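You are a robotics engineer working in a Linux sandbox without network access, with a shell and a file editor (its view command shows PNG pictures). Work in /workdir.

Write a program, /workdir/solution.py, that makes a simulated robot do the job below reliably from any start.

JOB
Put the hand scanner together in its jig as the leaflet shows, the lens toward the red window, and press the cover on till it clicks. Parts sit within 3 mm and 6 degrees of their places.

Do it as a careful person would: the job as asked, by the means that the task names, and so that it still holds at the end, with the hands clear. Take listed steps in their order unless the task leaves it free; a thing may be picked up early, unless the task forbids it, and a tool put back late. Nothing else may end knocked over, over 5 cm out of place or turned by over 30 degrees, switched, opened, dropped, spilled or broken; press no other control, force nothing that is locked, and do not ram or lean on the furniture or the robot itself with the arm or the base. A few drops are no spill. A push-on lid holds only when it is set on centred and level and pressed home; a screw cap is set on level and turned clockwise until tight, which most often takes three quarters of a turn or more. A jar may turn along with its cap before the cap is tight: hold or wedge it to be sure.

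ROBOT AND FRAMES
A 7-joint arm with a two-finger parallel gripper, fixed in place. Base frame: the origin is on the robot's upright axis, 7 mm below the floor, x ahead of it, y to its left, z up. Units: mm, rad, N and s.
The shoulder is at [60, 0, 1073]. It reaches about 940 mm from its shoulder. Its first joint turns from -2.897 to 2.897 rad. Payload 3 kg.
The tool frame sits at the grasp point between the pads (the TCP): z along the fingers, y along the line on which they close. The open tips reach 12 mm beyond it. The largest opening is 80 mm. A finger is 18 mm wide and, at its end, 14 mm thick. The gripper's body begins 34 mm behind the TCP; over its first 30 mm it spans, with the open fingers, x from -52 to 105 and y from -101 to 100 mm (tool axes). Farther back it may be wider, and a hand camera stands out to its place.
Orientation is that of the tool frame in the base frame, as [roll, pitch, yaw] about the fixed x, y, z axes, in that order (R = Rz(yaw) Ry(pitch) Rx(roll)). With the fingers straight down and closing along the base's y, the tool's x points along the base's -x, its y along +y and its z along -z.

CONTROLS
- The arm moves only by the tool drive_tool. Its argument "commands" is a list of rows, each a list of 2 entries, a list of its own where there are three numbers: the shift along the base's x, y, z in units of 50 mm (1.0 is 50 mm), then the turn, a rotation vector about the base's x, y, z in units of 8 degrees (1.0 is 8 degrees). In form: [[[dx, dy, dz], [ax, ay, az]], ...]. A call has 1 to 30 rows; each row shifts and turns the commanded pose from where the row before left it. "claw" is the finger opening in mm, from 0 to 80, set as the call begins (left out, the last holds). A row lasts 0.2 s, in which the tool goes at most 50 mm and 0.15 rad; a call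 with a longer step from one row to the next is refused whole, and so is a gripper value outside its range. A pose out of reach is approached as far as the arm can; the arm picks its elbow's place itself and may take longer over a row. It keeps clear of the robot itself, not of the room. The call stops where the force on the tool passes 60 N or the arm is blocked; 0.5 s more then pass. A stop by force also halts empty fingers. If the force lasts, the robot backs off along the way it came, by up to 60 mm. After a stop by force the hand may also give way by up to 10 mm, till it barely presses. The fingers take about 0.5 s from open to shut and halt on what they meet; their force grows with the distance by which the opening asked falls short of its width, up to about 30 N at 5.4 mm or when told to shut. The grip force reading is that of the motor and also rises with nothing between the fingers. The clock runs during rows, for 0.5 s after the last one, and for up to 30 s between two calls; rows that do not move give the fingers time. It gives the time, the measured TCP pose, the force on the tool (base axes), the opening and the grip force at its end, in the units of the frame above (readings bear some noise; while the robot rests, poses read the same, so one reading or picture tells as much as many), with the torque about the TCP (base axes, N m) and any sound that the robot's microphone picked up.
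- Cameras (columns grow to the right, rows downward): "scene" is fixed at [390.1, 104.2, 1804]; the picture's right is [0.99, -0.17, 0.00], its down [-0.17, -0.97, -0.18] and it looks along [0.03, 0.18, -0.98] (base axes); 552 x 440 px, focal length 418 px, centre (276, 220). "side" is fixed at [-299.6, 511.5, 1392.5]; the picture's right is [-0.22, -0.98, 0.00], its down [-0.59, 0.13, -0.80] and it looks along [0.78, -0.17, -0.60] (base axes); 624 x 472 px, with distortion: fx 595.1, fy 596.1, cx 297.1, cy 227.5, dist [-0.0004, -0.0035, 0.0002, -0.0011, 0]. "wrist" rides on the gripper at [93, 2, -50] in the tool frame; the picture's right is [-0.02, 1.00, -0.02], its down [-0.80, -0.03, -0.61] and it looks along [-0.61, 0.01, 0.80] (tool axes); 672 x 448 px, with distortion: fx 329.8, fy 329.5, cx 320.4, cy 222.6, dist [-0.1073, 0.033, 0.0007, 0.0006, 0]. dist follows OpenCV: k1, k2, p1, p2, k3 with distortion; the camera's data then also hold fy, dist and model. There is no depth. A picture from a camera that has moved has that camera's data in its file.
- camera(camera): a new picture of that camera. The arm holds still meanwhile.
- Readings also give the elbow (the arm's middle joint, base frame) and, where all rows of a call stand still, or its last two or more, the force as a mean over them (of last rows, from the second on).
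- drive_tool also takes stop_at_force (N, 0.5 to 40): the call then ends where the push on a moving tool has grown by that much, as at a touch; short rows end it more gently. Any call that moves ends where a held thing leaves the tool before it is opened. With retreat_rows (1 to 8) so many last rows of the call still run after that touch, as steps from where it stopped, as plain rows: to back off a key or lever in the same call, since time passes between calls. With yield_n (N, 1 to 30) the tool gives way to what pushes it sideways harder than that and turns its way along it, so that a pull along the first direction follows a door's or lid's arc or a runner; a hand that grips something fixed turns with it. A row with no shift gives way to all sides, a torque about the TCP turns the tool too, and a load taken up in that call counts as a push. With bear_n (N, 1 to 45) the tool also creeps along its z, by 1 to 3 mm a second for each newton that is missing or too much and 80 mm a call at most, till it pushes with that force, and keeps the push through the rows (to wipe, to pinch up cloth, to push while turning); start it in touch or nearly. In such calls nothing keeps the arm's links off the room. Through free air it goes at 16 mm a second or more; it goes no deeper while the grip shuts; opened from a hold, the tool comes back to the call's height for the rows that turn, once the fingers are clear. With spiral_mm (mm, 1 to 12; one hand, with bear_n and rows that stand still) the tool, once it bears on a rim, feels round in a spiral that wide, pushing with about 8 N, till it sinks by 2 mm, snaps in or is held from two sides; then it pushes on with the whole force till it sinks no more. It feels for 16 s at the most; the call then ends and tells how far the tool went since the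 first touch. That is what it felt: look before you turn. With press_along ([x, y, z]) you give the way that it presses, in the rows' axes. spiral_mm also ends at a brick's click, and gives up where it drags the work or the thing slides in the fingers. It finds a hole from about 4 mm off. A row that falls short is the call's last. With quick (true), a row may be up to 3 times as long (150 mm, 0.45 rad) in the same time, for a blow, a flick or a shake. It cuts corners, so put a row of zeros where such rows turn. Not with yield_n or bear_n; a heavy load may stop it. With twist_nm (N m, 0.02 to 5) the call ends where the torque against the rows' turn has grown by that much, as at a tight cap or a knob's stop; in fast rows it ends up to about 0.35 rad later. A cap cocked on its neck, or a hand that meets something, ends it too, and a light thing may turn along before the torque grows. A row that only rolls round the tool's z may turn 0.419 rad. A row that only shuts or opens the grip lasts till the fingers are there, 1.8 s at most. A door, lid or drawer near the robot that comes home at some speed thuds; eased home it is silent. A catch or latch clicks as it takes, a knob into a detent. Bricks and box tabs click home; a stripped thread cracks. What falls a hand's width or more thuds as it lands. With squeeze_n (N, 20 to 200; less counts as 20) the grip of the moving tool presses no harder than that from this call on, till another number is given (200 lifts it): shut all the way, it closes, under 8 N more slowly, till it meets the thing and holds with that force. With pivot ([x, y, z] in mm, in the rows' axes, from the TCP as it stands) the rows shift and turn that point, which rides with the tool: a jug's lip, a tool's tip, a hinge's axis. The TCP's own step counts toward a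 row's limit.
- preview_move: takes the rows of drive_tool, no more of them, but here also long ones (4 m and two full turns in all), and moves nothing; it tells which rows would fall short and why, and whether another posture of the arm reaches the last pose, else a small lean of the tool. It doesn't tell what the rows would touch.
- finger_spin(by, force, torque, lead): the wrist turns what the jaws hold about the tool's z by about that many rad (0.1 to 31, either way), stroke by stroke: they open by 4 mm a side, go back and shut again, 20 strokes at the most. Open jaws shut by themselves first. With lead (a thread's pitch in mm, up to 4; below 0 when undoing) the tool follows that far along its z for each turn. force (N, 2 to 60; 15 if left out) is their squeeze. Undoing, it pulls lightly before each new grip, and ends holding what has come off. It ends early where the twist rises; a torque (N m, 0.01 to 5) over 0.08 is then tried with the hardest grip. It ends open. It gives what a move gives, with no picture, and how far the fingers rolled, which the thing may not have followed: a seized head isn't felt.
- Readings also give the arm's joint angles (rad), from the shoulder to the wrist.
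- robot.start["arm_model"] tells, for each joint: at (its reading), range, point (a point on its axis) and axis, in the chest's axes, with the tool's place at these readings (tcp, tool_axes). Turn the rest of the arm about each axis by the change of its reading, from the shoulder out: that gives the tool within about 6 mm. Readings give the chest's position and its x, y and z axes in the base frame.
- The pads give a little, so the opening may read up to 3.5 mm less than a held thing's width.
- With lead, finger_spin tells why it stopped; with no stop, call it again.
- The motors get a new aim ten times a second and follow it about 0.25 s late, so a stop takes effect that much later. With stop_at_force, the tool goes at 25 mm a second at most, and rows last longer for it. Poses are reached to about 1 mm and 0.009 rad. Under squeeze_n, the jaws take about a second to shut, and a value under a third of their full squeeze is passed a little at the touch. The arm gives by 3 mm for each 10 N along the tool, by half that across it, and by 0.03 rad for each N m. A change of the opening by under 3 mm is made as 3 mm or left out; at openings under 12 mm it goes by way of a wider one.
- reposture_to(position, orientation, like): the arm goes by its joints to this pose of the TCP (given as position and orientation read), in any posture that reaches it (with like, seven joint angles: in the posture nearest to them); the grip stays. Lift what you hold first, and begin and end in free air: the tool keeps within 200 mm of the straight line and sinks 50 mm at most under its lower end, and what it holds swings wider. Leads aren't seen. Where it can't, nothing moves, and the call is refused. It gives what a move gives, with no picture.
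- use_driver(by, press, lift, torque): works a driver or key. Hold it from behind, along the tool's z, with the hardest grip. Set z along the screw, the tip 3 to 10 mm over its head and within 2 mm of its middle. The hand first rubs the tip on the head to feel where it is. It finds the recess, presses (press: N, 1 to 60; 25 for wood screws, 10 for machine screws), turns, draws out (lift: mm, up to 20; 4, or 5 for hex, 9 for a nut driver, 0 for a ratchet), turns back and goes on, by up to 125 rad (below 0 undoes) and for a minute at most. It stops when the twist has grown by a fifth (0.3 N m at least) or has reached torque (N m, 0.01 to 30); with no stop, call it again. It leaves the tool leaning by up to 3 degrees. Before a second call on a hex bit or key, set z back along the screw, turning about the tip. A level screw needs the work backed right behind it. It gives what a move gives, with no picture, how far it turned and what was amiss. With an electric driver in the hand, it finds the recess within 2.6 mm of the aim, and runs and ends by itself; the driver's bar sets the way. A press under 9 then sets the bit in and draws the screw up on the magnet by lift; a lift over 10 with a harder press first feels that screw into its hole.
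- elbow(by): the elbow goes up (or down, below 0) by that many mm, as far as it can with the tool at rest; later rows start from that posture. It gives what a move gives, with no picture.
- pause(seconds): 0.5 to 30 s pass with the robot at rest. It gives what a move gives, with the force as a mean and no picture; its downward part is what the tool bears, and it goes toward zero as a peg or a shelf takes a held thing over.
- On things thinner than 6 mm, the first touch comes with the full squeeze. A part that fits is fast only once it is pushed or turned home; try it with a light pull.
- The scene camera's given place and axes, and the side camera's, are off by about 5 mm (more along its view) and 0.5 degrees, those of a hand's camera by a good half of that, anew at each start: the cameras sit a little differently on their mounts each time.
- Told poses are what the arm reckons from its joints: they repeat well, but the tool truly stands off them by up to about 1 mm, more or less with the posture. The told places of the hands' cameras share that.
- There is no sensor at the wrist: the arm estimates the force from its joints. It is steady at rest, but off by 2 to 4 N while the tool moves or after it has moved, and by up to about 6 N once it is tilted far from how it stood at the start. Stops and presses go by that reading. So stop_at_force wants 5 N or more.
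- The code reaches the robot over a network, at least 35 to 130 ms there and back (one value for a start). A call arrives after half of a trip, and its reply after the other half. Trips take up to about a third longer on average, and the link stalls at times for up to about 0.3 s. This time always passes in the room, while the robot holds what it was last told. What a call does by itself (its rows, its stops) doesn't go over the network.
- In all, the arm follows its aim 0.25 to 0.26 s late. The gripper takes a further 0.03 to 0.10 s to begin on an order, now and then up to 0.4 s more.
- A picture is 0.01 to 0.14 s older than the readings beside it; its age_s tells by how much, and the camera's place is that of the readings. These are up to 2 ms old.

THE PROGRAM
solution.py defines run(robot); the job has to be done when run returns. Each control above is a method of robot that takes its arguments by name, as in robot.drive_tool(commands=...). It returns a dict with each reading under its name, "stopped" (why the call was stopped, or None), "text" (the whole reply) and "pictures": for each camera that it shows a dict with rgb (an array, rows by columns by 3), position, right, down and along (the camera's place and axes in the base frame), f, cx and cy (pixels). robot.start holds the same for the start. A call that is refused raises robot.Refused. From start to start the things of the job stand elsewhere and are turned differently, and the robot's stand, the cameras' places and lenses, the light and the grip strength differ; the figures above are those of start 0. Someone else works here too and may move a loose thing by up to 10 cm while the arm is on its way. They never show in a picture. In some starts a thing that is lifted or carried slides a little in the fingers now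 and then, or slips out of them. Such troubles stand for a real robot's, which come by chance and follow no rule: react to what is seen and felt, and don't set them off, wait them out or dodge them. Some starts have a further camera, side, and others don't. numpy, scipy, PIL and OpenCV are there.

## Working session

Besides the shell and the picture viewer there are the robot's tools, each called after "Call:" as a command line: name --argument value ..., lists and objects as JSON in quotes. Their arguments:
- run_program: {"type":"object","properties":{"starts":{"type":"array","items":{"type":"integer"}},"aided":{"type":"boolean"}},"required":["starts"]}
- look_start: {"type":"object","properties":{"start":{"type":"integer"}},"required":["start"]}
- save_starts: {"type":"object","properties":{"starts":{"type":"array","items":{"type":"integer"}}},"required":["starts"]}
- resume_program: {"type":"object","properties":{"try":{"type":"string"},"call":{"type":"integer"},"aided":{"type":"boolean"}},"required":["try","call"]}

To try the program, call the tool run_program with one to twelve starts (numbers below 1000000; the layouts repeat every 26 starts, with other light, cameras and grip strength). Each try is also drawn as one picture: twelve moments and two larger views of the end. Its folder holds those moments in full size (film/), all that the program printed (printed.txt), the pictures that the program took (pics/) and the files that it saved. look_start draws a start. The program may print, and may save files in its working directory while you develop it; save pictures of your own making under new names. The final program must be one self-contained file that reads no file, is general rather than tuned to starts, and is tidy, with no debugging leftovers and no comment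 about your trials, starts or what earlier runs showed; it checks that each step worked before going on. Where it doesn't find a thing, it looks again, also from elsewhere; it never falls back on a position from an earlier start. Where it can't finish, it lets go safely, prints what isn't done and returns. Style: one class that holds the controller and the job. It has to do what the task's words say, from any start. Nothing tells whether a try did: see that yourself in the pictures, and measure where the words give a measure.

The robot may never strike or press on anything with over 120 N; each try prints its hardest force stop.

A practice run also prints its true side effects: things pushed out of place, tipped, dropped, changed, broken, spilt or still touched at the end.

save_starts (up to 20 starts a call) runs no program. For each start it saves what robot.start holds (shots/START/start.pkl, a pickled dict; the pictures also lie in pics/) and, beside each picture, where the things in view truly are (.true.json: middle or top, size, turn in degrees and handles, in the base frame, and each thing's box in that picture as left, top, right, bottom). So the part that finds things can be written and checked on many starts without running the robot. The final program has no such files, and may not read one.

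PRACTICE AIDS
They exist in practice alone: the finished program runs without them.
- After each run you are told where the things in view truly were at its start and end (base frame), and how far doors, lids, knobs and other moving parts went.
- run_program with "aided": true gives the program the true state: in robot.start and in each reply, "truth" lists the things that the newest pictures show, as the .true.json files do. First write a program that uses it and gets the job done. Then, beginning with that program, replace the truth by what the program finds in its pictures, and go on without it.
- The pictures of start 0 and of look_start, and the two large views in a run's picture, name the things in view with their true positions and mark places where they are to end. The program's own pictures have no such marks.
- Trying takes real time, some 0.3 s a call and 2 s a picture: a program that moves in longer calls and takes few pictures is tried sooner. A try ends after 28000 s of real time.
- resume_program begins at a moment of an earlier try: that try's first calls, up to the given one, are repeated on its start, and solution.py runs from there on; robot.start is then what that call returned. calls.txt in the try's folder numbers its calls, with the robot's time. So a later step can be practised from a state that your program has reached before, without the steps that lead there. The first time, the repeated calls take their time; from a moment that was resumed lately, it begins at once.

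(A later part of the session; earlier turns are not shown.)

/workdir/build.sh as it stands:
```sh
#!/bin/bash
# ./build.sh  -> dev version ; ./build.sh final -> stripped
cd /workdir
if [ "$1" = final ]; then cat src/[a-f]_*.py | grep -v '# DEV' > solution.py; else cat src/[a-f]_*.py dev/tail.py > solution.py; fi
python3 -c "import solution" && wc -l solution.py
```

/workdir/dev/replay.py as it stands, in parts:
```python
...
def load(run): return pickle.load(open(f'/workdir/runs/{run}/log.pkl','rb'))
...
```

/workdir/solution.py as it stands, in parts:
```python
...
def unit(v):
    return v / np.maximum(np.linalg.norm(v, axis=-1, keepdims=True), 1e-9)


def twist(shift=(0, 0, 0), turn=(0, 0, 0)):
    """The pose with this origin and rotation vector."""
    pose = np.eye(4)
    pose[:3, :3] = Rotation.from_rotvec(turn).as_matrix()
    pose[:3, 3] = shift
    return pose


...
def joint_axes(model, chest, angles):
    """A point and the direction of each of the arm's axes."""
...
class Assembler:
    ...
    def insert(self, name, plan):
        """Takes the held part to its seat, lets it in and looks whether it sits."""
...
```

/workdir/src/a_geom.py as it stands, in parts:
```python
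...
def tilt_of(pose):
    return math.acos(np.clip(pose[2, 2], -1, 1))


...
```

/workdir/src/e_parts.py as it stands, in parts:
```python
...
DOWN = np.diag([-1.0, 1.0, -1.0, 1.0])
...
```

```bash
cd /workdir && sed -n 503,612p src/f_job.py
```

```text
    def transfers(self, name, grips, start, goal, count=1, bare=False):
        """The best plans for taking a part from pose to pose; with bare, only the bench counts at the goal."""
        def ease(grip, lean):
            take = start @ grip.approach
            failures = sum(np.less(gap(take, tool), (15, 0.3)).all() for tool in self.failed)
            strain = self.strain(take) + (0 if bare else self.strain(goal @ grip.hold))
            return grip.cost + 4 * lean @ lean + 3 * failures ** 2 + strain

        shape, things, plans = self.shapes[name], self.things(name), []
        drops = np.arange(self.size * SEATS[name][4] - 1.5, 0, -1) if name == 'window' and not bare else [0]
        leans = np.arccos(np.clip([-grip.hold[:3, 2] for grip in grips] @ np.c_[start[2, :3], goal[2, :3]], -1, 1))
        costs = [(ease(grip, lean), grip) for grip, lean in zip(grips, leans) if max(lean) < 1.25]
        for cost, grip in sorted(costs, key=lambda pair: pair[0]):
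            if cost >= (plans[count - 1].cost if len(plans) >= count else 40):
                break
            take = start @ grip.approach
            if min(clearance(finger, (shape, start)) for finger in self.fingers(take, grip.span + 4)) < 0.6:
                continue
            taking, opening = self.crowding(take, np.minimum(grip.span + np.array([6, 11, 18]), 80), things)
            if taking == math.inf or grip.rough and not self.closes_freely(name, grip, take):
                continue
            for drop in drops:
                putting = self.crowding(raised(goal, drop) @ grip.hold, [max(grip.width + 5, 12)],
                                        [self.fixtures['bench']] if bare else things)[0]
                if putting == math.inf:
                    break
                plans.append(Record(cost=cost + taking + putting + drop / 4, grip=grip, opening=opening,
                                    start=start, goal=goal, drop=drop))
            plans.sort(key=lambda plan: plan.cost)
        return plans[:count]

    def plan_home(self, name, start):
        """The best plan for taking a part straight to its seat."""
        return cheapest(plan for seat in self.seats(name)
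                        for plan in self.transfers(name, self.grips[name], start, seat))

    def free_spots(self, name, pose):
        """Level places for a part with the most room about them, those near a pose first."""
        crowd = [(self.shapes['shell'], self.seats('shell')[0]), *self.screens(name)]
        taken = KDTree(np.vstack([carry(pose, shape.points)[::2, :2] for shape, pose in crowd]))
        places = lattice(np.arange(-330, 331, 15), np.arange(self.bench[0, 1] + 55, 60, 15), [0])
        spots = carry(self.jig, places)
        free = np.minimum(taken.query(spots[:, :2])[0], places[:, 1] - self.bench[0, 1])
        score = (np.minimum(free, self.shapes[name].radius + 35) - np.linalg.norm(spots - pose[:3, 3], axis=1) / 40
                 - np.maximum(np.linalg.norm((spots - self.shoulder)[:, :2], axis=1) - 700, 0))
        chosen = []
        for spot in spots[np.argsort(-score)]:
            if len(chosen) < 8 and all(math.dist(spot, other) > 28 for other in chosen):
                chosen.append(spot)
        return chosen

    def plan_place(self, name, rest, plans, onward):
        """The best of the plans, with a goal in the open where the part rests in the given way.
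        onward tells what it costs to go on from a goal."""
        def cost_at(goal, plan):
            tool = goal @ plan.grip.hold
            cost = plan.cost + self.strain(tool)
            return cost + (cost < math.inf and self.crowding(tool, [min(plan.grip.width + 8, 80)], things)[0])

        shape, things, best = self.shapes[name], self.things(name), NO_PLAN
        crowd = [(self.shapes['shell'], self.seats('shell')[0]), *self.screens(name)]
        for spot in self.free_spots(name, plans[0].start) if plans else ():
            for yaw in yaw_of(self.jig) + SEATS[name][3] - yaw_of(rest) + np.arange(12) * PI / 6:
                goal, after = (standing(shape, way, *spot[:2], self.floor(spot), yaw) for way in (plans[0].goal, rest))
                if min(clearance((shape, raised(after, 3)), thing) for thing in crowd) > 2.5:
                    plan = cheapest(changed(plan, cost=cost_at(goal, plan), goal=goal) for plan in plans)
                    if plan.cost < best.cost:
                        plan.cost += onward(after)
                    best = cheapest([best, plan])
            if best is not NO_PLAN:
                break
        return best

    def plan_aside(self, name):
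        """A plan for setting a part down in the open: upright if that can be, else half way to upright,
        else as it lies."""
        def turnings(start, rest, count=1):
            goal = standing(shape, short_of(shape, rest, start), *self.jig[:3, 3], 0)
            return self.transfers(name, self.grips[name], start, goal, count, True)

        def onward(rests):
            return lambda goal: (self.plan_home(name, goal) if tilt_of(goal) < 0.5 else
                                 cheapest(plan for rest in rests for plan in turnings(goal, rest))).cost

        def stages():
            yield UPRIGHT, turnings(start, UPRIGHT, 25), onward([])
            halves = [(rest, turnings(start, rest, 25), onward([UPRIGHT]))
                      for rest in HALF_WAY[name] if tilt_of(start) > 0.5]
            yield from sorted(halves, key=lambda stage: cheapest(stage[1]).cost)
            rest = max(RESTS[name] + HALF_WAY[name], key=lambda rest: rest[2, :3] @ start[2, :3])
            grips, goal = rough_grips(shape, self.grips[name], start), standing(shape, rest, *self.jig[:3, 3], 0)
            yield rest, self.transfers(name, grips, start, goal, 25, True), onward([UPRIGHT, *HALF_WAY[name]])

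        shape, start = self.shapes[name], self.poses[name]
        plans = (self.plan_place(name, *stage) for stage in stages())
        return next((plan for plan in plans if plan is not NO_PLAN), NO_PLAN)

    def plan_drag(self, name):
        """The easiest pose with the shut fingertips on a part's top, between its middle and its near corner."""
        shape, pose, things, plans, best = self.shapes[name], self.poses[name], self.things(name), [], NO_PLAN
        corners = carry(pose, shape.corners)
        top = corners[corners[:, 2] > corners[:, 2].max() - 1]
        near = min(top, key=lambda corner: math.dist(corner, self.shoulder))
        middle = np.r_[carry(pose, shape.middle)[:2], near[2]]
        outward = planar(yaw=math.atan2(*(middle - self.shoulder)[1::-1]))
        for aside, ahead, yaw in lattice(np.linspace(-0.6, 0.6, 19), np.linspace(0, 0.9, 19), np.arange(36) * PI / 18):
            tool = outward @ twist(turn=(aside, -ahead, 0)) @ planar(yaw=yaw) @ DOWN
            tips = carry(tool, level(rectangle(0, 0, 16, 24), TIP))
            lowest = tips[tips[:, 2] < tips[:, 2].min() + 0.5].mean(0)
            for share in (0, 0.3, 0.45, 0.6):
```

```bash
cd /workdir && cat dev/tail.py | head -120; ls runs | tail -30; head -3 runs/031_start111/calls.txt | cut -c1-400; grep -n "def joint_axes" -A22 src/a_geom.py; grep -n "FOREARM\|UPPER_ARM" src/[a-e]*.py
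```

```text
import pickle, time, traceback, os
NAMES={'lower scanner shell':'shell','silver scan module':'module','blue battery pack':'battery','red scanner window':'window','green circuit board':'board','teal scanner trigger':'trigger','scanner cover':'cover','scanner leaflet':'leaflet'}
PLAIN=('time_s','position','orientation','contact_force','moment','grip_width','gripper_force','joint angles','elbow','joints allow','chest','mean force','stops so far')
def _f(x):
    if isinstance(x,(bool,np.bool_)): return str(x)
    if isinstance(x,(float,np.floating)): return f'{x:.2f}'
    if isinstance(x,(list,tuple,np.ndarray)): return '['+' '.join(f'{v:.1f}' if isinstance(v,(float,np.floating)) else _f(v) for v in x)+']'
    return str(x)
class Spy:
    def __init__(s,robot): s.r=robot; s.start=robot.start; s.Refused=robot.Refused; s.n=0; s.truth={}; s.calls=[]; s.out=open('say.txt','w'); s.see(robot.start)
    def see(s,o):
        for x in o.get('truth') or (): s.truth[NAMES.get(x['name'],x['name'])]=x
    def __getattr__(s,name):
        def call(**k):
            o=getattr(s.r,name)(**k); s.n+=1; s.see(o); s.calls.append((name,k,dict(o)))
            if name!='camera':
                odd=[l for l in o['text'].split('\n') if l and not l.startswith(PLAIN) and 'changed by as much' not in l]
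                if odd: print(s.n,'  !!',' / '.join(odd)[:220],file=s.out,flush=True)
            return o
        return call
class DevAssembler(Assembler):
    shown=[]
    def say(s,*a): print(s.robot.n,*map(_f,a),file=s.robot.out,flush=True)
    def off(s,name,pose):
        t=s.robot.truth.get(name)
        if not t: return [(inverse(s.jig)@pose)[:3,3],[math.degrees(yaw_of(inverse(s.jig)@pose)),math.degrees(tilt_of(pose))]]
        return ['true',carry(pose,s.shapes[name].middle)-t['centre'],math.degrees(wrap(yaw_of(pose)-math.radians(t['yaw']))),t['tilt']]
    first={}
    def surveyed(s):
        s.first=dict(s.poses)
        t=s.robot.truth.get('leaflet'); S,Q=s.fixtures['leaflet']
        if t:
            w,d,h=t['size']; P=planar(*t['centre'],math.radians(t['yaw']))@planar(0,-d/2,-h/2)
            s.say('leaflet err',(inverse(P)@Q)[:3,3],2*S.half[0]-w,math.degrees(yaw_of(inverse(P)@Q)))
        s.say('bench',s.bench.ravel(),'leaflet',(inverse(s.jig)@Q)[:2,3],2*S.half[0],'tray',(inverse(s.jig)@s.fixtures['tray'][1])[:2,3] if 'tray' in s.fixtures else None)
        for n in s.poses: s.say('at',n,s.off(n,s.poses[n]))
    def show(s,view,name,pose):
        s.shown.append((view.n,name,pose,seen_edges(view,s.shapes[name],pose,s.screens(name)).pixels))
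    def snap(s):
        v=super().snap(); v.n=s.robot.n; return v
    def insert(s,name,plan):
        if name in SAB:
            where=SAB.pop(name); rng=np.random.default_rng(int(s.size*1e5)+len(SAB)); P=s.tool@s.held.pose; S=s.shapes[name]
            for _ in range(300):
                if where=='bench':
                    spot=s.free_spots(name,P)[rng.integers(8)]; turn=np.r_[unit(rng.normal(size=2))*rng.uniform(.3,.9)*(name in SMALL and name!='window'),0]
                    G=standing(S,nudged(P,turn=turn),*spot[:2],spot[2]+(14 if name=='window' else 40),0)@(twist(turn=(0,.15,0)) if name=='window' else UPRIGHT)
                else:
                    spot=carry(plan.goal,S.middle)+np.r_[unit((P-plan.goal)[:2,3])*rng.uniform(8,70)+rng.normal(size=2)*8,0]
                    G=standing(S,plan.goal,*spot[:2],s.jig[2,3]+40*s.size+8,rng.normal()*.25)
                T=G@inverse(s.held.pose)
                if s.strain(T)<3 and s.room_at(T,s.held.width+14)>6: break
            s.travel(T); w=s.held.width; s.held=None; s.set_claw(w+14); s.lost[name]=G
            raise RuntimeError(f'TEST drop of the {name} over the {where}')
        super().insert(name,plan)
SAB={}
RESUME=False
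def PRE(a): pass
def run(robot):
    spy=Spy(robot); t=time.process_time()
    if RESUME:
        R=pickle.load(open('/workdir/dev/resume.pkl','rb')); spy.start=R.pop('start'); a=DevAssembler(spy); vars(a).update(R)
        a.note(spy.drive_tool(commands=[[[0,0,0],[0,0,0]]])); a.aim=a.told; a.survey=lambda:None
        a.shapes=make_shapes(a.size); a.grips={n:make_grips(n,a.size) for n in ORDER}
    else: a=DevAssembler(spy)
    a.shown=[]; PRE(a)
    try: a.work()
    except Exception: print(traceback.format_exc()[-400:]); a.say(traceback.format_exc())
    finally:
        a.say('cpu',time.process_time()-t)
        pickle.dump(dict(start=dict(spy.start),calls=spy.calls,shown=a.shown,jig=a.jig,size=a.size,errors=a.errors,poses=a.poses,white=a.white,fixtures=a.fixtures,bench=a.bench,first=a.first),open('log.pkl','wb'))
028_start63
028_start67
029_start58
030_start60
030_start61
030_start62
030_start64
030_start65
030_start66
030_start68
030_start69
030_start70
030_start71
030_start72
030_start73
031_start104
031_start105
031_start106
031_start107
031_start108
031_start109
031_start110
031_start111
031_start112
031_start113
031_start114
031_start115
032_start115
033_start115
034_start111
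1 2.6 s drive_tool
2 2.7 s camera
3 5.9 s drive_tool
src/b_draw.py:117:UPPER_ARM, FOREARM, FOREARM_KINK = 326.6, 392.8, 0.21
```

```bash
cd /workdir && grep -n "def joint_axes" -A22 src/*.py | cut -d- -f3- ; cat dev/replay.py | head -40; ls runs/*/log.pkl | wc -l; du -sh runs; df -h . | tail -1; cat runs/031_start111/printed.txt | head; cat runs/031_start115/printed.txt | head
```

```text
src/c_edges.py:14:def joint_axes(model, chest, angles):
    """A point and the direction of each of the arm's axes."""
    motion, axes = chest, []
    for point, axis, at, angle in zip(np.array(model['point']), unit(np.array(model['axis'])), model['at'], angles):
        axes.append((carry(motion, point), motion[:3, :3] @ axis))
        motion = motion @ twist(point, axis * (angle - at)) @ twist(-point)
    return axes


def arm_error(axes, errors):
    """Takes a told pose of the hand to the true one."""
    error = np.eye(4)
    for (point, axis), offset in zip(axes, errors[6:]):
        error = error @ twist(point, axis * offset) @ twist(-point)
    return error


def camera_pose(view, errors):
    """The wrist camera's true pose. The errors are its shift and turn on its bracket, and what
    each of the seven joints reads too little."""
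    return arm_error(view.axes, errors) @ view.told @ twist(errors[:3], errors[3:6])


import sys,pickle,os; sys.path.insert(0,'/workdir')
import solution
from solution import *
np.set_printoptions(precision=1,suppress=True,linewidth=150)
class End(BaseException): pass
class Tape:
    Refused=type('Refused',(Exception,),{})
    def __init__(s,L,last): s.L=L; s.start=L['start']; s.i=0; s.last=min(last,len(L['calls']))
    def __getattr__(s,name):
        def call(**k):
            if s.i>=s.last: raise End
            if name=='camera':
                while s.L['calls'][s.i][0]!='camera': s.i+=1
            elif s.L['calls'][s.i][0]=='camera': return [c for c in s.L['calls'][:s.i] if c[0]!='camera'][-1][2]
            s.i+=1; return s.L['calls'][s.i-1][2]
        return call
def replay(run,last,verbose=False,only=None):
    L=pickle.load(open(f'/workdir/runs/{run}/log.pkl','rb')); os.chdir('/tmp')
    spy=Spy(Tape(L,last)); a=DevAssembler(spy); a.shown=[]
    if verbose: spy.out=sys.stdout
    if only: only(a)
    try: a.work()
    except End: pass
    os.chdir('/workdir'); return a,L
def true_leaflet(L):
    t=[t for c in L['calls'][:9] for t in c[2]['truth'] if 'leaflet' in t['name']][0]
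    w,d,h=t['size']; return planar(*t['centre'],math.radians(t['yaw']))@planar(0,-d/2,-h/2),w,d,h
def load(run): return pickle.load(open(f'/workdir/runs/{run}/log.pkl','rb'))
def view_at(L,n):
    o=L['calls'][n-1][2]; v=make_view(o['pictures']['wrist']); v.rgb=o['pictures']['wrist']['rgb']; v.n=n
    d=[c for c in L['calls'][:n] if c[0]!='camera'][-1][2]; S=L['start']
    v.axes=joint_axes(S['arm_model'],twist(S['chest position']),d['joint angles']); v.pose=camera_pose(v,L['errors'])
    br=inverse(twist(S['position'],Rotation.from_euler('xyz',S['orientation']).as_rotvec()))@make_view(S['pictures']['wrist']).told
    v.tool=arm_error(v.axes,L['errors'])@v.told@inverse(br); v.screens=Assembler.fingers(v.tool,d['grip_width'],FINGER_VEIL)
    v.tones=cv2.cvtColor(np.float32(v.image/L['white']),cv2.COLOR_RGB2HSV); v.open=np.ones(v.image.shape[:2],bool)
    v.truth={NAMES.get(t['name'],t['name']):t for t in o.get('truth') or ()}
    return v
def cams(L): return [n for n,c in enumerate(L['calls'],1) if c[0]=='camera']
def patch(F):
    for S,_ in F.values(): vars(S).setdefault('name',''); S.centre=np.r_[S.middle,1]
114
12G	runs
/dev/vda        252G   15G   67G  18% /
Trouble: the arm did not get where it was sent (out of reach).
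Trouble: the arm did not get where it was sent (out of reach).
Trouble: the arm did not get where it was sent (out of reach).
Trouble: the arm did not get where it was sent (out of reach).
Trouble: the arm did not get where it was sent (out of reach).
Trouble: the arm did not get where it was sent (out of reach).
Trouble: the arm did not get where it was sent (out of reach).
Trouble: the arm did not get where it was sent (out of reach).
Trouble: the arm did not get where it was sent (out of reach).
Trouble: the arm did not get where it was sent (out of reach).
Trouble: the arm did not get where it was sent (out of reach).
Trouble: the arm did not get where it was sent (out of reach).
Trouble: the arm did not get where it was sent (out of reach).
Trouble: the arm did not get where it was sent (out of reach).
Trouble: the arm did not get where it was sent (out of reach).
Trouble: the arm did not get where it was sent (out of reach).
Trouble: the arm did not get where it was sent (out of reach).
Trouble: the arm did not get where it was sent (out of reach).
Trouble: the arm did not get where it was sent (out of reach).
Trouble: the arm did not get where it was sent (out of reach).
```

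```bash
cd /workdir && export OMP_NUM_THREADS=1 && python3 - <<'E'
import pickle,glob
L=pickle.load(open('runs/030_start60/log.pkl','rb'))
print(L['start']['arm_model'])
print(L['calls'][0][2]['text'])
print([k for k in L['calls'][0][2]])
E
```

```text
{'at': [1.13481, -0.43703, 0.49515, 2.5693, 0.24522, 0.97704, 1.45072], 'range': [[-2.86234, 2.86234], [-1.72788, 1.72788], [-2.86234, 2.86234], [0.10472, 3.03687], [-2.86234, 2.86234], [-0.57596, 3.12414], [-3.64774, 2.07694]], 'point': [[60.0, 0.0, 0.0], [60.0, 0.0, 0.0], [3.5, -121.2, 286.3], [-4.3, -45.1, 317.0], [19.4, 317.7, 168.3], [19.4, 317.7, 168.3], [29.9, 405.0, 61.3]], 'axis': [[0.0, 0.0, 1.0], [-0.9064, 0.4224, 0.0], [-0.1788, -0.3837, 0.906], [-0.9794, -0.0186, -0.2012], [0.0994, 0.8226, -0.5599], [-0.9928, 0.1199, 0.0], [0.0, -0.0004, -1.0]], 'slides': [False, False, False, False, False, False, False], 'tcp': [29.9, 405.0, -38.7], 'tool_axes': [[-1.0, 0.0001, 0.0], [0.0001, 1.0, -0.0004], [0.0, -0.0004, -1.0]]}
time_s: 3.4
position: [374.5, 342.3, 1070.4]
orientation: [-3.14, -0.002, -2.398]
contact_force: [0.6, 0.6, 1.8]
mean force: [0.81, 0.46, 1.89]
moment: [0.01, 0.13, -0.12]
grip_width: 79.9
gripper_force: 0.1
joint angles: [0.887, -0.244, -0.056, 2.342, -0.016, 1.045, 0.098]
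elbow: [66.2, 0.1, 1400.0]
joints allow a turn about the tool's z of: [2.094, -3.84]
chest position: [0.0, -0.0, 1072.9]
chest axes: [[1.0, 0.0, 0.0], [0.0, 1.0, 0.0], [0.0, 0.0, 1.0]]
['stopped', 'text', 'time_s', 'position', 'orientation', 'contact_force', 'mean force', 'moment', 'grip_width', 'gripper_force', 'joint angles', 'elbow', "joints allow a turn about the tool's z of", 'chest position', 'chest axes', 'truth', 'pictures']
```

```bash
cd /workdir && export OMP_NUM_THREADS=1 && ./build.sh >/dev/null && cat > dev/mkq.py <<'E'
import sys,pickle,glob,os; sys.path.insert(0,'/workdir')
import solution
from solution import *
P='/workdir/dev/q.pkl'
D=pickle.load(open(P,'rb')) if os.path.exists(P) else {}
for f in sorted(glob.glob('/workdir/runs/*/log.pkl')):
    r=f.split('/')[-2]
    if r in D or int(r[:3])<19: continue
    try: L=pickle.load(open(f,'rb'))
    except Exception as e: print(r,e); continue
    D[r]=dict(arm=L['start']['arm_model'],chest=L['start']['chest position'],jig=L['jig'],calls=[(n,c[0],c[1],{k:v for k,v in c[2].items() if k not in('pictures','truth')}) for n,c in enumerate(L['calls'],1) if c[0]!='camera'])
pickle.dump(D,open(P,'wb')); print(len(D))
E
time python3 dev/mkq.py
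```

```text
67
real	0m5.866s
user	0m2.:00s
sys	0m2.565s
```

```bash
cd /workdir && export OMP_NUM_THREADS=1 && cat > dev/qs.py <<'E'
import sys,pickle; sys.path.insert(0,'/workdir')
from solution import *
np.set_printoptions(precision=2,suppress=True,linewidth=170)
D=pickle.load(open('/workdir/dev/q.pkl','rb'))
def swivel(arm,chest,q):
    ax=joint_axes(arm,twist(chest),q); s,e,w=ax[0][0],ax[3][0],ax[4][0]
    d=unit(w-s); up=unit(np.array([0,0,1.])-d*d[2]); side=np.cross(d,up)
    return math.atan2((e-s)@side,(e-s)@up)
if __name__=='__main__':
  for r,d in D.items():
    if len(sys.argv)>1 and r[:3] not in sys.argv[1:]: continue
    Q=np.array([c[3]['joint angles'] for c in d['calls'] if 'joint angles' in c[3]]); sw=np.array([swivel(d['arm'],d['chest'],q) for q in Q])
    oor=sum('out of reach' in c[3]['text'] for c in d['calls'])
    print(r,int(r.split('start')[1])%26,'q1 %.1f %.1f'%(Q[:,0].min(),Q[:,0].max()),'q2 %.1f %.1f'%(Q[:,1].min(),Q[:,1].max()),'|q3| %.1f |q5| %.1f q6min %.2f |sw| %.2f'%(abs(Q[:,2]).max(),abs(Q[:,4]).max(),Q[:,5].min(),abs(sw).max()),oor or '')
E
python3 dev/qs.py 027 028 029 030
```

```text
027_start38 12 q1 0.6 2.1 q2 -0.3 1.2 |q3| 1.0 |q5| 0.9 q6min -0.12 |sw| 0.63 
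027_start39 13 q1 0.3 1.7 q2 -0.1 1.3 |q3| 0.6 |q5| 1.1 q6min 0.01 |sw| 0.50 
027_start40 14 q1 0.5 1.7 q2 -0.5 1.3 |q3| 0.9 |q5| 1.2 q6min -0.02 |sw| 0.58 
027_start41 15 q1 0.1 1.6 q2 -0.5 1.0 |q3| 0.9 |q5| 0.6 q6min -0.21 |sw| 0.31 
027_start42 16 q1 0.6 2.9 q2 -1.0 1.2 |q3| 1.9 |q5| 1.4 q6min 0.13 |sw| 1.05 
027_start43 17 q1 0.2 1.4 q2 -0.0 1.2 |q3| 0.6 |q5| 0.6 q6min 0.06 |sw| 0.45 
027_start44 18 q1 0.5 1.4 q2 0.0 1.3 |q3| 0.6 |q5| 0.7 q6min 0.15 |sw| 0.39 
027_start45 19 q1 0.5 2.2 q2 -0.6 1.2 |q3| 1.2 |q5| 1.2 q6min 0.16 |sw| 0.84 
027_start46 20 q1 0.3 1.2 q2 0.0 1.4 |q3| 0.5 |q5| 0.7 q6min 0.23 |sw| 0.43 
027_start47 21 q1 -0.1 1.0 q2 -0.3 1.3 |q3| 0.5 |q5| 0.8 q6min 0.10 |sw| 0.42 
027_start48 22 q1 0.3 2.0 q2 -0.3 1.4 |q3| 0.9 |q5| 0.9 q6min 0.00 |sw| 0.67 
027_start49 23 q1 -0.5 1.2 q2 -0.5 1.2 |q3| 0.9 |q5| 0.9 q6min 0.02 |sw| 0.56 
028_start50 24 q1 -1.1 1.8 q2 -0.5 1.5 |q3| 1.5 |q5| 1.7 q6min -0.07 |sw| 1.17 
028_start51 25 q1 -0.0 1.4 q2 -0.2 1.3 |q3| 0.6 |q5| 0.9 q6min 0.10 |sw| 0.33 
028_start52 0 q1 0.2 1.6 q2 -0.2 1.0 |q3| 0.8 |q5| 0.8 q6min 0.10 |sw| 0.43 
028_start53 1 q1 0.0 1.6 q2 -0.3 1.3 |q3| 0.8 |q5| 0.7 q6min 0.09 |sw| 0.40 
028_start54 2 q1 -0.2 1.3 q2 -0.5 1.2 |q3| 0.8 |q5| 0.6 q6min 0.02 |sw| 0.38 
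028_start55 3 q1 -0.0 1.2 q2 -0.2 1.3 |q3| 0.7 |q5| 0.9 q6min 0.04 |sw| 0.49 
028_start56 4 q1 0.1 1.6 q2 -0.3 1.3 |q3| 0.8 |q5| 1.1 q6min 0.01 |sw| 0.54 
028_start57 5 q1 0.5 1.5 q2 -0.3 1.3 |q3| 0.6 |q5| 1.2 q6min 0.01 |sw| 0.42 
028_start58 6 q1 -0.2 1.7 q2 -0.2 1.7 |q3| 1.6 |q5| 1.3 q6min 0.05 |sw| 1.67 16
028_start59 7 q1 0.5 2.7 q2 -0.9 0.9 |q3| 1.9 |q5| 1.5 q6min 0.19 |sw| 0.55 
028_start63 11 q1 -0.6 1.6 q2 -0.5 1.2 |q3| 1.1 |q5| 1.2 q6min -0.46 |sw| 0.72 
028_start67 15 q1 -0.1 1.5 q2 -0.5 1.1 |q3| 0.4 |q5| 0.5 q6min 0.01 |sw| 0.19 
029_start58 6 q1 -0.2 1.0 q2 0.4 1.7 |q3| 1.6 |q5| 1.4 q6min 0.18 |sw| 1.69 7
030_start60 8 q1 0.4 1.5 q2 -0.2 1.3 |q3| 0.5 |q5| 0.5 q6min -0.10 |sw| 0.44 
030_start61 9 q1 0.2 1.7 q2 -0.2 1.2 |q3| 0.8 |q5| 0.8 q6min -0.20 |sw| 0.55 
030_start62 10 q1 0.4 2.0 q2 -0.3 1.1 |q3| 0.9 |q5| 1.0 q6min -0.03 |sw| 0.64 
030_start64 12 q1 0.6 1.6 q2 -0.3 1.2 |q3| 0.7 |q5| 0.6 q6min 0.02 |sw| 0.34 
030_start65 13 q1 0.7 2.0 q2 -0.1 1.4 |q3| 0.8 |q5| 0.7 q6min -0.05 |sw| 0.51 
030_start66 14 q1 0.4 1.7 q2 -0.5 1.3 |q3| 1.0 |q5| 1.0 q6min 0.02 |sw| 0.48 
030_start68 16 q1 0.8 2.2 q2 -0.9 1.2 |q3| 1.3 |q5| 1.5 q6min 0.07 |sw| 0.41 
030_start69 17 q1 0.3 1.6 q2 -0.0 1.3 |q3| 0.9 |q5| 1.2 q6min 0.09 |sw| 0.56 
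030_start70 18 q1 0.3 1.2 q2 0.0 1.2 |q3| 0.6 |q5| 0.6 q6min 0.20 |sw| 0.45 
030_start71 19 q1 -0.6 1.9 q2 -0.7 1.2 |q3| 1.1 |q5| 1.2 q6min 0.11 |sw| 0.55 
030_start72 20 q1 0.2 1.3 q2 -0.0 1.4 |q3| 0.5 |q5| 0.7 q6min 0.16 |sw| 0.37 
030_start73 21 q1 0.0 1.5 q2 -0.2 1.4 |q3| 0.8 |q5| 0.8 q6min 0.23 |sw| 0.66 
```

```bash
cd /workdir/dev && export OMP_NUM_THREADS=1 && cat > qt.py <<'E'
from qs import *
r=sys.argv[1]; d=D[r]; lim=float(sys.argv[2]) if len(sys.argv)>2 else 0.9
t0=0
rows=[]
for n,name,k,o in d['calls']:
    q=np.array(o['joint angles']); T=twist(o['position'],Rotation.from_euler('xyz',o['orientation']).as_rotvec())
    p=T[:3,3]-(60,0,0)
    rows.append((max(abs(q[2]),abs(q[4]))>lim or q[5]<-0.1,f"{n} {name[:5]} rows {len(k.get('commands',[]))} dt {o['time_s']-t0:.1f} q {q} sw {swivel(d['arm'],d['chest'],q):.2f} az {math.atan2(p[1],p[0]):.2f} r {math.hypot(*p[:2]):.0f} z {p[2]:.0f} lean {math.degrees(tilt_of(T@DOWN)):.0f} {'OOR' if 'out of reach' in o['text'] else ''}")); t0=o['time_s']
for i,(b,s) in enumerate(rows):
    if any(x for x,_ in rows[max(0,i-1):i+2]): print(s)
E
python3 qt.py 028_start59 1.0; echo; python3 qt.py 027_start42 1.2; echo; python3 qt.py 028_start63 1.0
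```

```text
74 drive rows 8 dt 2.3 q [ 1.49  0.52 -0.77  2.31  0.72  0.58 -0.47] sw -0.36 az 0.66 r 508 z 816 lean 1 
75 drive rows 8 dt 2.2 q [ 1.82  0.38 -1.11  2.42  0.61  0.55  0.09] sw -0.34 az 0.65 r 499 z 883 lean 5 
77 drive rows 18 dt 4.4 q [ 1.42  0.27 -0.77  2.38  0.49  0.57 -1.28] sw -0.19 az 0.63 r 512 z 883 lean 5 
79 drive rows 13 dt 5.5 q [ 1.14  0.05 -1.09  2.71  0.7   0.28 -1.22] sw -0.05 az -0.01 r 429 z 873 lean 13 
81 drive rows 20 dt 4.8 q [ 1.57  0.47 -1.46  2.5   0.76  0.73  0.47] sw -0.47 az 0.06 r 458 z 899 lean 1 
83 drive rows 5 dt 1.8 q [ 1.32  0.54 -1.15  2.48  0.92  0.64  0.38] sw -0.49 az 0.06 r 456 z 840 lean 0 
85 drive rows 3 dt 1.5 q [ 1.25  0.58 -1.06  2.46  0.98  0.62  0.35] sw -0.51 az 0.06 r 456 z 820 lean 0 
86 drive rows 9 dt 2.4 q [ 1.15  0.64 -0.94  2.43  1.07  0.58  0.29] sw -0.51 az 0.06 r 456 z 790 lean 0 
88 drive rows 3 dt 1.7 q [ 1.15  0.64 -0.94  2.43  1.07  0.58  0.29] sw -0.51 az 0.06 r 456 z 790 lean 0 
89 drive rows 7 dt 2.0 q [ 1.21  0.59 -1.02  2.45  0.99  0.6   0.34] sw -0.50 az 0.06 r 456 z 811 lean 0 
91 drive rows 30 dt 13.1 q [ 1.46  0.46 -0.79  2.33  0.59  0.56 -0.42] sw -0.32 az 0.61 r 509 z 834 lean 2 
100 drive rows 7 dt 2.0 q [ 1.42  0.48 -0.76  2.32  0.64  0.56 -0.45] sw -0.33 az 0.60 r 510 z 826 lean 1 
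101 drive rows 8 dt 2.3 q [ 1.74  0.35 -1.07  2.43  0.54  0.53  0.1 ] sw -0.31 az 0.60 r 499 z 883 lean 5 
103 drive rows 18 dt 4.5 q [ 1.31  0.25 -0.71  2.38  0.44  0.56 -1.28] sw -0.16 az 0.59 r 510 z 883 lean 5 
105 drive rows 30 dt 9.5 q [ 1.19  0.23 -1.02  2.49  1.09  0.69  0.27] sw -0.20 az 0.23 r 468 z 877 lean 25 
106 drive rows 16 dt 3.8 q [ 0.9   0.75 -0.83  1.83  1.31  1.05  1.09] sw -0.53 az 0.28 r 659 z 876 lean 30 
108 drive rows 5 dt 1.9 q [ 0.83  0.84 -0.74  1.8   1.39  1.    1.01] sw -0.53 az 0.28 r 659 z 816 lean 30 
110 drive rows 3 dt 1.5 q [ 0.82  0.89 -0.73  1.78  1.44  1.01  0.98] sw -0.55 az 0.27 r 659 z 795 lean 31 
111 drive rows 9 dt 2.4 q [ 0.79  0.94 -0.69  1.75  1.48  0.99  0.95] sw -0.55 az 0.28 r 659 z 766 lean 31 
113 drive rows 3 dt 1.7 q [ 0.79  0.94 -0.69  1.75  1.48  0.99  0.95] sw -0.55 az 0.28 r 659 z 766 lean 31 
114 drive rows 14 dt 3.4 q [ 0.84  0.83 -0.76  1.8   1.4   1.02  1.01] sw -0.54 az 0.27 r 659 z 825 lean 31 
116 drive rows 30 dt 12.8 q [ 0.93  0.69 -0.88  2.12  0.86  1.12  0.1 ] sw -0.51 az 0.14 r 491 z 806 lean 23 
123 drive rows 7 dt 2.0 q [ 0.74  0.9  -0.7   1.7   0.68  1.37 -0.11] sw -0.53 az 0.20 r 554 z 787 lean 30 
124 drive rows 11 dt 2.9 q [ 1.58  0.39 -1.3   2.37  0.52  0.67  0.47] sw -0.38 az 0.25 r 512 z 923 lean 5 
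126 drive rows 28 dt 6.4 q [ 0.77  0.33 -0.68  2.13  0.41  0.81 -2.02] sw -0.20 az 0.12 r 565 z 923 lean 5 
191 drive rows 5 dt 1.6 q [ 1.64  0.25 -0.74  2.64  0.48  0.36 -0.17] sw -0.17 az 0.81 r 419 z 823 lean 0 
192 drive rows 8 dt 2.2 q [ 1.87 -0.13 -1.11  2.74 -0.43  0.41  1.01] sw 0.12 az 0.81 r 406 z 884 lean 5 
194 drive rows 18 dt 4.5 q [ 2.2  -0.32 -1.54  2.69 -0.57  0.47 -0.36] sw 0.32 az 0.79 r 416 z 883 lean 5 
196 drive rows 17 dt 5.6 q [ 1.89  0.75 -0.79  1.74  0.65  0.91  0.61] sw -0.51 az 1.20 r 664 z 882 lean 1 
257 drive rows 2 dt 1.0 q [ 1.53  0.35 -0.48  2.35  0.25  0.53 -1.1 ] sw -0.16 az 1.01 r 505 z 838 lean 3 
258 drive rows 30 dt 6.7 q [ 2.31  0.27 -1.17  2.36  0.25  0.7   1.52] sw -0.25 az 1.11 r 504 z 922 lean 5 
260 drive rows 29 dt 6.6 q [ 1.75  0.06 -0.81  2.47  0.2   0.58 -1.06] sw -0.04 az 0.94 r 485 z 921 lean 5 
284 drive rows 8 dt 2.2 q [ 1.28  0.31 -0.48  2.51  0.4   0.38 -1.56] sw -0.14 az 0.73 r 460 z 817 lean 0 
285 drive rows 23 dt 5.3 q [ 1.99  0.12 -1.21  2.61  0.14  0.42  0.53] sw -0.11 az 0.74 r 451 z 885 lean 5 
287 drive rows 18 dt 4.4 q [ 1.57  0.11 -0.83  2.56  0.3   0.47 -1.06] sw -0.08 az 0.72 r 463 z 885 lean 5 
289 drive rows 19 dt 4.7 q [ 1.74  0.04 -1.03  2.51  0.08  0.63  0.61] sw -0.04 az 0.71 r 463 z 912 lean 1 
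291 drive rows 19 dt 4.6 q [ 1.62  0.09 -0.94  2.47  0.11  0.63 -0.94] sw -0.07 az 0.67 r 475 z 912 lean 1 
299 drive rows 4 dt 1.3 q [ 1.48  0.46 -0.79  2.39  0.69  0.52 -0.52] sw -0.32 az 0.61 r 487 z 820 lean 0 
300 drive rows 8 dt 2.3 q [ 1.78  0.38 -1.12  2.43  0.6   0.54  0.06] sw -0.34 az 0.60 r 498 z 883 lean 5 
302 drive rows 18 dt 4.4 q [ 1.37  0.27 -0.77  2.38  0.48  0.57 -1.32] sw -0.19 az 0.58 r 511 z 884 lean 5 
304 drive rows 19 dt 5.1 q [ 1.96  0.06 -1.25  2.51  0.11  0.63  0.59] sw -0.06 az 0.71 r 463 z 913 lean 1 
306 drive rows 19 dt 4.6 q [ 1.72  0.11 -1.04  2.46  0.14  0.64 -0.96] sw -0.09 az 0.67 r 477 z 914 lean 1 
308 drive rows 14 dt 5.1 q [ 1.66  0.27 -1.13  2.49  0.45  0.58 -0.36] sw -0.24 az 0.48 r 467 z 881 lean 0 
310 drive rows 5 dt 1.8 q [ 1.43  0.44 -0.85  2.46  0.73  0.5  -0.55] sw -0.33 az 0.48 r 466 z 821 lean 0 
328 drive rows 7 dt 2.0 q [ 1.73  0.41 -0.86  2.48  0.7   0.48 -0.13] sw -0.31 az 0.77 r 460 z 824 lean 0 
329 drive rows 7 dt 2.2 q [ 2.7   0.35 -1.86  2.65  0.52  0.58  0.27] sw -0.33 az 0.75 r 428 z 922 lean 5 
331 drive rows 18 dt 4.4 q [ 2.56  0.22 -1.86  2.59  0.48  0.6  -1.23] sw -0.21 az 0.68 r 444 z 921 lean 5 
333 drive rows 12 dt 3.3 q [ 1.81  0.52 -0.96  2.41  0.84  0.57 -0.46] sw -0.42 az 0.75 r 478 z 825 lean 0 
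338 drive rows 4 dt 1.5 q [ 1.83  0.51 -0.98  2.42  0.82  0.58 -0.45] sw -0.42 az 0.75 r 478 z 832 lean 0 
339 drive rows 8 dt 2.2 q [ 2.58  0.49 -1.74  2.62  0.73  0.67  0.11] sw -0.49 az 0.75 r 429 z 921 lean 5 
341 drive rows 18 dt 4.4 q [ 2.58  0.21 -1.87  2.6   0.48  0.6  -1.23] sw -0.20 az 0.68 r 443 z 921 lean 5 

135 drive rows 7 dt 1.9 q [ 0.95  0.68 -0.53  2.    0.81  0.94 -2.87] sw -0.33 az 0.51 r 543 z 779 lean 21 
136 drive rows 30 dt 6.7 q [ 1.83  0.64 -1.26  2.25  0.85  0.9  -0.01] sw -0.60 az 0.60 r 523 z 899 lean 2 
137 drive rows 5 dt 1.6 q [ 1.92  0.68 -1.34  2.26  0.88  0.92  0.26] sw -0.67 az 0.61 r 521 z 908 lean 0 
139 drive rows 28 dt 6.4 q [ 1.37  0.35 -0.96  2.26  0.45  0.73 -2.05] sw -0.29 az 0.41 r 533 z 908 lean 0 
141 drive rows 16 dt 4.0 q [ 1.83  0.37 -1.31  2.41  0.57  0.71 -0.87] sw -0.36 az 0.49 r 488 z 908 lean 0 
143 drive rows 14 dt 8.7 q [ 1.48  0.54 -0.92  2.22  0.41  0.66 -1.66] sw -0.42 az 0.51 r 541 z 861 lean 10 
201 drive rows 5 dt 1.6 q [ 2.02  0.29 -0.79  2.66  0.67  0.34 -0.33] sw -0.21 az 1.10 r 406 z 812 lean 0 
202 drive rows 8 dt 2.2 q [ 2.82  0.17 -1.6   2.71  0.38  0.46  0.43] sw -0.17 az 1.15 r 401 z 868 lean 0 
204 drive rows 18 dt 4.4 q [ 2.86  0.31 -1.64  2.74  0.67  0.51 -1.24] sw -0.31 az 1.09 r 386 z 868 lean 0 
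206 drive rows 17 dt 4.5 q [ 2.58  0.56 -1.68  2.78  0.97  0.68 -0.51] sw -0.55 az 0.69 r 359 z 871 lean 0 
208 drive rows 5 dt 1.7 q [ 2.15  0.46 -1.2   2.75  1.13  0.47 -0.62] sw -0.43 az 0.69 r 359 z 812 lean 1 
210 drive rows 3 dt 1.5 q [ 2.02  0.5  -1.05  2.71  1.24  0.45 -0.71] sw -0.44 az 0.69 r 359 z 792 lean 1 
211 drive rows 8 dt 2.2 q [ 1.9   0.6  -0.9   2.66  1.42  0.46 -0.83] sw -0.49 az 0.69 r 359 z 762 lean 1 
213 drive rows 3 dt 1.6 q [ 1.9   0.6  -0.9   2.66  1.42  0.46 -0.83] sw -0.49 az 0.69 r 359 z 762 lean 1 
214 drive rows 5 dt 1.6 q [ 1.94  0.56 -0.95  2.68  1.35  0.45 -0.78] sw -0.46 az 0.69 r 359 z 774 lean 1 
216 drive rows 30 dt 9.4 q [ 2.01  0.42 -0.88  2.52  0.74  0.46 -1.79] sw -0.32 az 1.01 r 448 z 818 lean 1 
227 drive rows 8 dt 2.4 q [ 1.96  0.45 -0.82  2.5   0.78  0.45 -1.81] sw -0.33 az 1.01 r 450 z 807 lean 1 
228 drive rows 22 dt 5.0 q [ 2.51  0.5  -1.35  2.53  0.83  0.67  0.03] sw -0.48 az 1.06 r 444 z 871 lean 0 
230 drive rows 18 dt 4.6 q [ 2.35  0.2  -1.27  2.62  0.41  0.5  -1.13] sw -0.19 az 1.01 r 431 z 871 lean 0 
232 drive rows 19 dt 4.7 q [ 2.47  0.49 -1.42  2.43  0.75  0.87  0.14] sw -0.49 az 1.04 r 458 z 900 lean 6 
234 drive rows 19 dt 4.6 q [ 2.48  0.21 -1.47  2.54  0.24  0.65 -1.03] sw -0.21 az 0.96 r 442 z 899 lean 5 
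236 drive rows 30 dt 8.2 q [ 2.05  0.7  -1.36  2.46  1.03  0.83  0.78] sw -0.69 az 0.61 r 455 z 866 lean 0 
237 drive rows 4 dt 1.3 q [ 2.02  0.73 -1.35  2.46  1.06  0.84  0.9 ] sw -0.71 az 0.59 r 457 z 863 lean 0 
239 drive rows 5 dt 1.8 q [ 1.86  0.79 -1.13  2.42  1.22  0.76  0.8 ] sw -0.71 az 0.58 r 458 z 804 lean 0 
241 drive rows 3 dt 1.4 q [ 1.8   0.82 -1.07  2.4   1.26  0.74  0.77] sw -0.71 az 0.58 r 458 z 784 lean 0 
242 drive rows 8 dt 2.2 q [ 1.74  0.88 -0.98  2.36  1.35  0.72  0.72] sw -0.73 az 0.58 r 458 z 754 lean 0 
244 drive rows 3 dt 1.7 q [ 1.74  0.88 -0.98  2.36  1.35  0.72  0.72] sw -0.73 az 0.58 r 458 z 754 lean 0 
245 drive rows 7 dt 2.0 q [ 1.8   0.84 -1.05  2.39  1.29  0.74  0.76] sw -0.72 az 0.58 r 458 z 778 lean 0 
247 drive rows 30 dt 10.3 q [ 1.83  0.56 -0.9   2.51  1.05  0.5  -0.79] sw -0.44 az 0.76 r 434 z 789 lean 0 
260 drive rows 9 dt 2.4 q [ 2.09 -0.13 -1.04  2.65 -0.22  0.56  0.79] sw 0.11 az 1.08 r 423 z 905 lean 1 
262 drive rows 18 dt 4.4 q [ 2.19 -0.31 -1.3   2.67 -0.52  0.62 -0.51] sw 0.30 az 0.97 r 411 z 905 lean 1 
264 drive rows 12 dt 3.3 q [ 2.86 -0.86 -1.94  2.4  -1.24  0.85  0.9 ] sw 0.80 az 1.04 r 466 z 815 lean 0 
265 drive rows 14 dt 2.3 q [ 2.85 -0.94 -1.94  2.38 -1.32  0.89  0.93] sw 0.87 az 1.03 r 467 z 802 lean 0 
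266 drive rows 3 dt 1.2 q [ 2.85 -0.94 -1.94  2.38 -1.32  0.89  0.93] sw 0.87 az 1.03 r 467 z 802 lean 0 
267 drive rows 3 dt 1.2 q [ 2.85 -0.94 -1.95  2.38 -1.33  0.89  0.93] sw 0.87 az 1.03 r 467 z 801 lean 0 
268 drive rows 3 dt 1.2 q [ 2.85 -0.96 -1.94  2.38 -1.34  0.9   0.93] sw 0.88 az 1.03 r 467 z 801 lean 0 
269 drive rows 4 dt 1.4 q [ 2.81 -0.94 -1.88  2.39 -1.29  0.92  0.91] sw 0.88 az 1.03 r 467 z 820 lean 0 
270 drive rows 8 dt 2.2 q [ 2.53 -0.79 -1.52  2.57 -1.05  0.96  1.36] sw 0.79 az 1.08 r 423 z 907 lean 1 
272 drive rows 18 dt 4.3 q [ 2.4  -1.04 -1.5   2.58 -1.22  1.16 -0.06] sw 1.05 az 0.97 r 411 z 907 lean 1 

59 drive rows 8 dt 2.2 q [ 0.55  0.81 -0.15  1.78  0.96  0.06 -0.81] sw -0.11 az 0.32 r 714 z 805 lean 30 
61 drive rows 17 dt 13.0 q [ 0.36  0.56  0.49  2.24  1.02 -0.22 -1.18] sw 0.26 az 0.70 r 586 z 825 lean 29 
63 drive rows 4 dt 2.2 q [ 0.3   0.63  0.55  2.22  0.98 -0.28 -1.18] sw 0.32 az 0.70 r 587 z 807 lean 29 
65 drive rows 3 dt 1.4 q [ 0.32  0.65  0.53  2.21  0.98 -0.28 -1.18] sw 0.32 az 0.70 r 587 z 800 lean 28 
66 drive rows 2 dt 1.0 q [ 0.32  0.65  0.53  2.21  0.98 -0.27 -1.18] sw 0.32 az 0.70 r 589 z 800 lean 28 
67 drive rows 2 dt 1.0 q [ 0.33  0.65  0.52  2.2   0.98 -0.27 -1.18] sw 0.31 az 0.70 r 589 z 800 lean 28 
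68 drive rows 11 dt 2.5 q [ 0.29  0.7   0.56  2.19  0.96 -0.31 -1.19] sw 0.36 az 0.70 r 589 z 786 lean 29 
69 drive rows 13 dt 2.4 q [ 0.28  0.7   0.56  2.19  0.95 -0.32 -1.19] sw 0.37 az 0.70 r 589 z 786 lean 29 
71 drive rows 3 dt 2.1 q [ 0.31  0.7   0.54  2.19  0.97 -0.3  -1.19] sw 0.35 az 0.70 r 589 z 786 lean 28 
72 drive rows 8 dt 2.2 q [ 0.42  0.58  0.44  2.21  1.03 -0.21 -1.18] sw 0.24 az 0.70 r 590 z 816 lean 28 
73 drive rows 10 dt 2.6 q [ 1.38  0.5  -0.66  2.07  0.46  0.74  0.07] sw -0.30 az 0.73 r 581 z 871 lean 1 
110 drive rows 14 dt 3.4 q [ 0.53  1.05 -0.33  1.17  0.76  0.94 -1.62] sw -0.28 az 0.38 r 781 z 816 lean 19 
112 drive rows 26 dt 7.9 q [ 0.88  0.9  -0.53  1.82  1.08  0.35 -0.73] sw -0.42 az 0.31 r 673 z 768 lean 19 
114 drive rows 5 dt 4.3 q [ 0.9   0.94 -0.56  1.8   1.07  0.34 -0.64] sw -0.45 az 0.31 r 673 z 759 lean 19 
115 drive rows 2 dt 0.9 q [ 0.91  0.93 -0.56  1.81  1.07  0.34 -0.64] sw -0.45 az 0.31 r 673 z 759 lean 19 
116 drive rows 5 dt 1.5 q [ 0.92  0.94 -0.56  1.8   1.1   0.34 -0.67] sw -0.46 az 0.31 r 673 z 757 lean 19 
117 drive rows 3 dt 1.3 q [ 0.92  0.94 -0.57  1.8   1.09  0.36 -0.65] sw -0.47 az 0.31 r 672 z 757 lean 18 
118 drive rows 7 dt 2.0 q [ 0.94  0.9  -0.61  1.83  1.05  0.38 -0.62] sw -0.47 az 0.31 r 672 z 781 lean 18 
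119 drive rows 10 dt 2.6 q [ 1.21  0.74 -0.97  1.8   0.73  1.02  0.29] sw -0.59 az 0.38 r 640 z 910 lean 1 
147 drive rows 18 dt 4.3 q [ 1.41  0.45 -0.65  2.11  0.38  0.72 -1.24] sw -0.27 az 0.76 r 574 z 878 lean 1 
149 drive rows 30 dt 10.7 q [ 1.33  0.57 -0.2   2.1  -0.02 -0.22 -2.95] sw -0.11 az 1.15 r 690 z 891 lean 40 
151 drive rows 5 dt 1.8 q [ 1.32  0.72 -0.19  2.05 -0.04 -0.32 -2.92] sw -0.13 az 1.14 r 688 z 830 lean 40 
153 drive rows 3 dt 1.4 q [ 1.35  0.77 -0.2   2.03 -0.02 -0.34 -2.9 ] sw -0.15 az 1.15 r 688 z 811 lean 40 
154 drive rows 9 dt 2.4 q [ 1.32  0.85 -0.15  1.99  0.06 -0.38 -2.98] sw -0.13 az 1.15 r 687 z 780 lean 40 
156 drive rows 3 dt 1.5 q [ 1.32  0.85 -0.15  1.99  0.06 -0.38 -2.98] sw -0.12 az 1.15 r 687 z 781 lean 40 
157 drive rows 7 dt 2.0 q [ 1.32  0.8  -0.16  2.02  0.05 -0.35 -2.97] sw -0.12 az 1.15 r 688 z 801 lean 40 
159 drive rows 30 dt 15.1 q [ 0.72  0.29  0.23  2.66 -0.22 -0.46 -1.68] sw 0.07 az 1.04 r 519 z 887 lean 39 
160 drive rows 30 dt 7.7 q [-0.46  0.61  0.97  2.6  -0.41 -0.21 -0.23] sw 0.51 az 0.75 r 512 z 863 lean 38 
161 drive rows 30 dt 8.7 q [-0.64  0.78  0.97  2.33  0.31  0.22  0.73] sw 0.63 az 0.48 r 546 z 816 lean 39 
182 drive rows 5 dt 1.6 q [-0.19  0.78  0.67  1.94 -0.76  0.69 -0.71] sw 0.46 az 0.47 r 606 z 786 lean 0 
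184 drive rows 30 dt 10.2 q [-0.41  0.7   1.1   2.3  -0.97  0.77 -2.06] sw 0.61 az 0.74 r 506 z 837 lean 1 
185 drive rows 7 dt 2.5 q [-0.38  0.73  1.1   2.32 -1.04  0.76 -2.24] sw 0.64 az 0.79 r 494 z 824 lean 1 
187 drive rows 4 dt 2.0 q [-0.35  0.77  1.06  2.31 -1.1   0.75 -2.21] sw 0.66 az 0.80 r 493 z 806 lean 1 
189 drive rows 3 dt 1.5 q [-0.34  0.77  1.03  2.32 -1.14  0.72 -2.18] sw 0.65 az 0.80 r 492 z 800 lean 0 
190 drive rows 2 dt 1.0 q [-0.33  0.78  1.03  2.31 -1.14  0.73 -2.18] sw 0.65 az 0.80 r 495 z 800 lean 0 
191 drive rows 2 dt 0.9 q [-0.33  0.78  1.03  2.31 -1.14  0.72 -2.18] sw 0.65 az 0.80 r 494 z 799 lean 0 
192 drive rows 2 dt 1.0 q [-0.33  0.78  1.03  2.31 -1.14  0.72 -2.18] sw 0.65 az 0.80 r 494 z 799 lean 0 
193 drive rows 11 dt 2.1 q [-0.31  0.79  1.01  2.3  -1.15  0.72 -2.17] sw 0.66 az 0.80 r 494 z 791 lean 0 
194 drive rows 25 dt 4.2 q [-0.3   0.8   0.99  2.29 -1.16  0.72 -2.17] sw 0.66 az 0.80 r 495 z 786 lean 0 
196 drive rows 3 dt 1.9 q [-0.3   0.79  0.99  2.3  -1.16  0.7  -2.16] sw 0.65 az 0.80 r 494 z 786 lean 0 
197 drive rows 8 dt 2.2 q [-0.36  0.74  1.07  2.33 -1.09  0.73 -2.2 ] sw 0.64 az 0.80 r 493 z 812 lean 0 
198 drive rows 30 dt 6.7 q [-0.11  0.29  0.89  2.46 -0.42  0.56  0.14] sw 0.22 az 0.83 r 475 z 863 lean 1 
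199 drive rows 9 dt 2.4 q [-0.01  0.21  0.82  2.48 -0.27  0.56  0.69] sw 0.15 az 0.84 r 472 z 874 lean 1 
201 drive rows 18 dt 4.3 q [-0.31  0.25  1.04  2.49 -0.44  0.58 -0.64] sw 0.22 az 0.78 r 465 z 874 lean 1 
203 drive rows 12 dt 3.2 q [ 0.07  0.42  0.66  2.4  -0.59  0.47  0.38] sw 0.25 az 0.80 r 487 z 817 lean 0 
```

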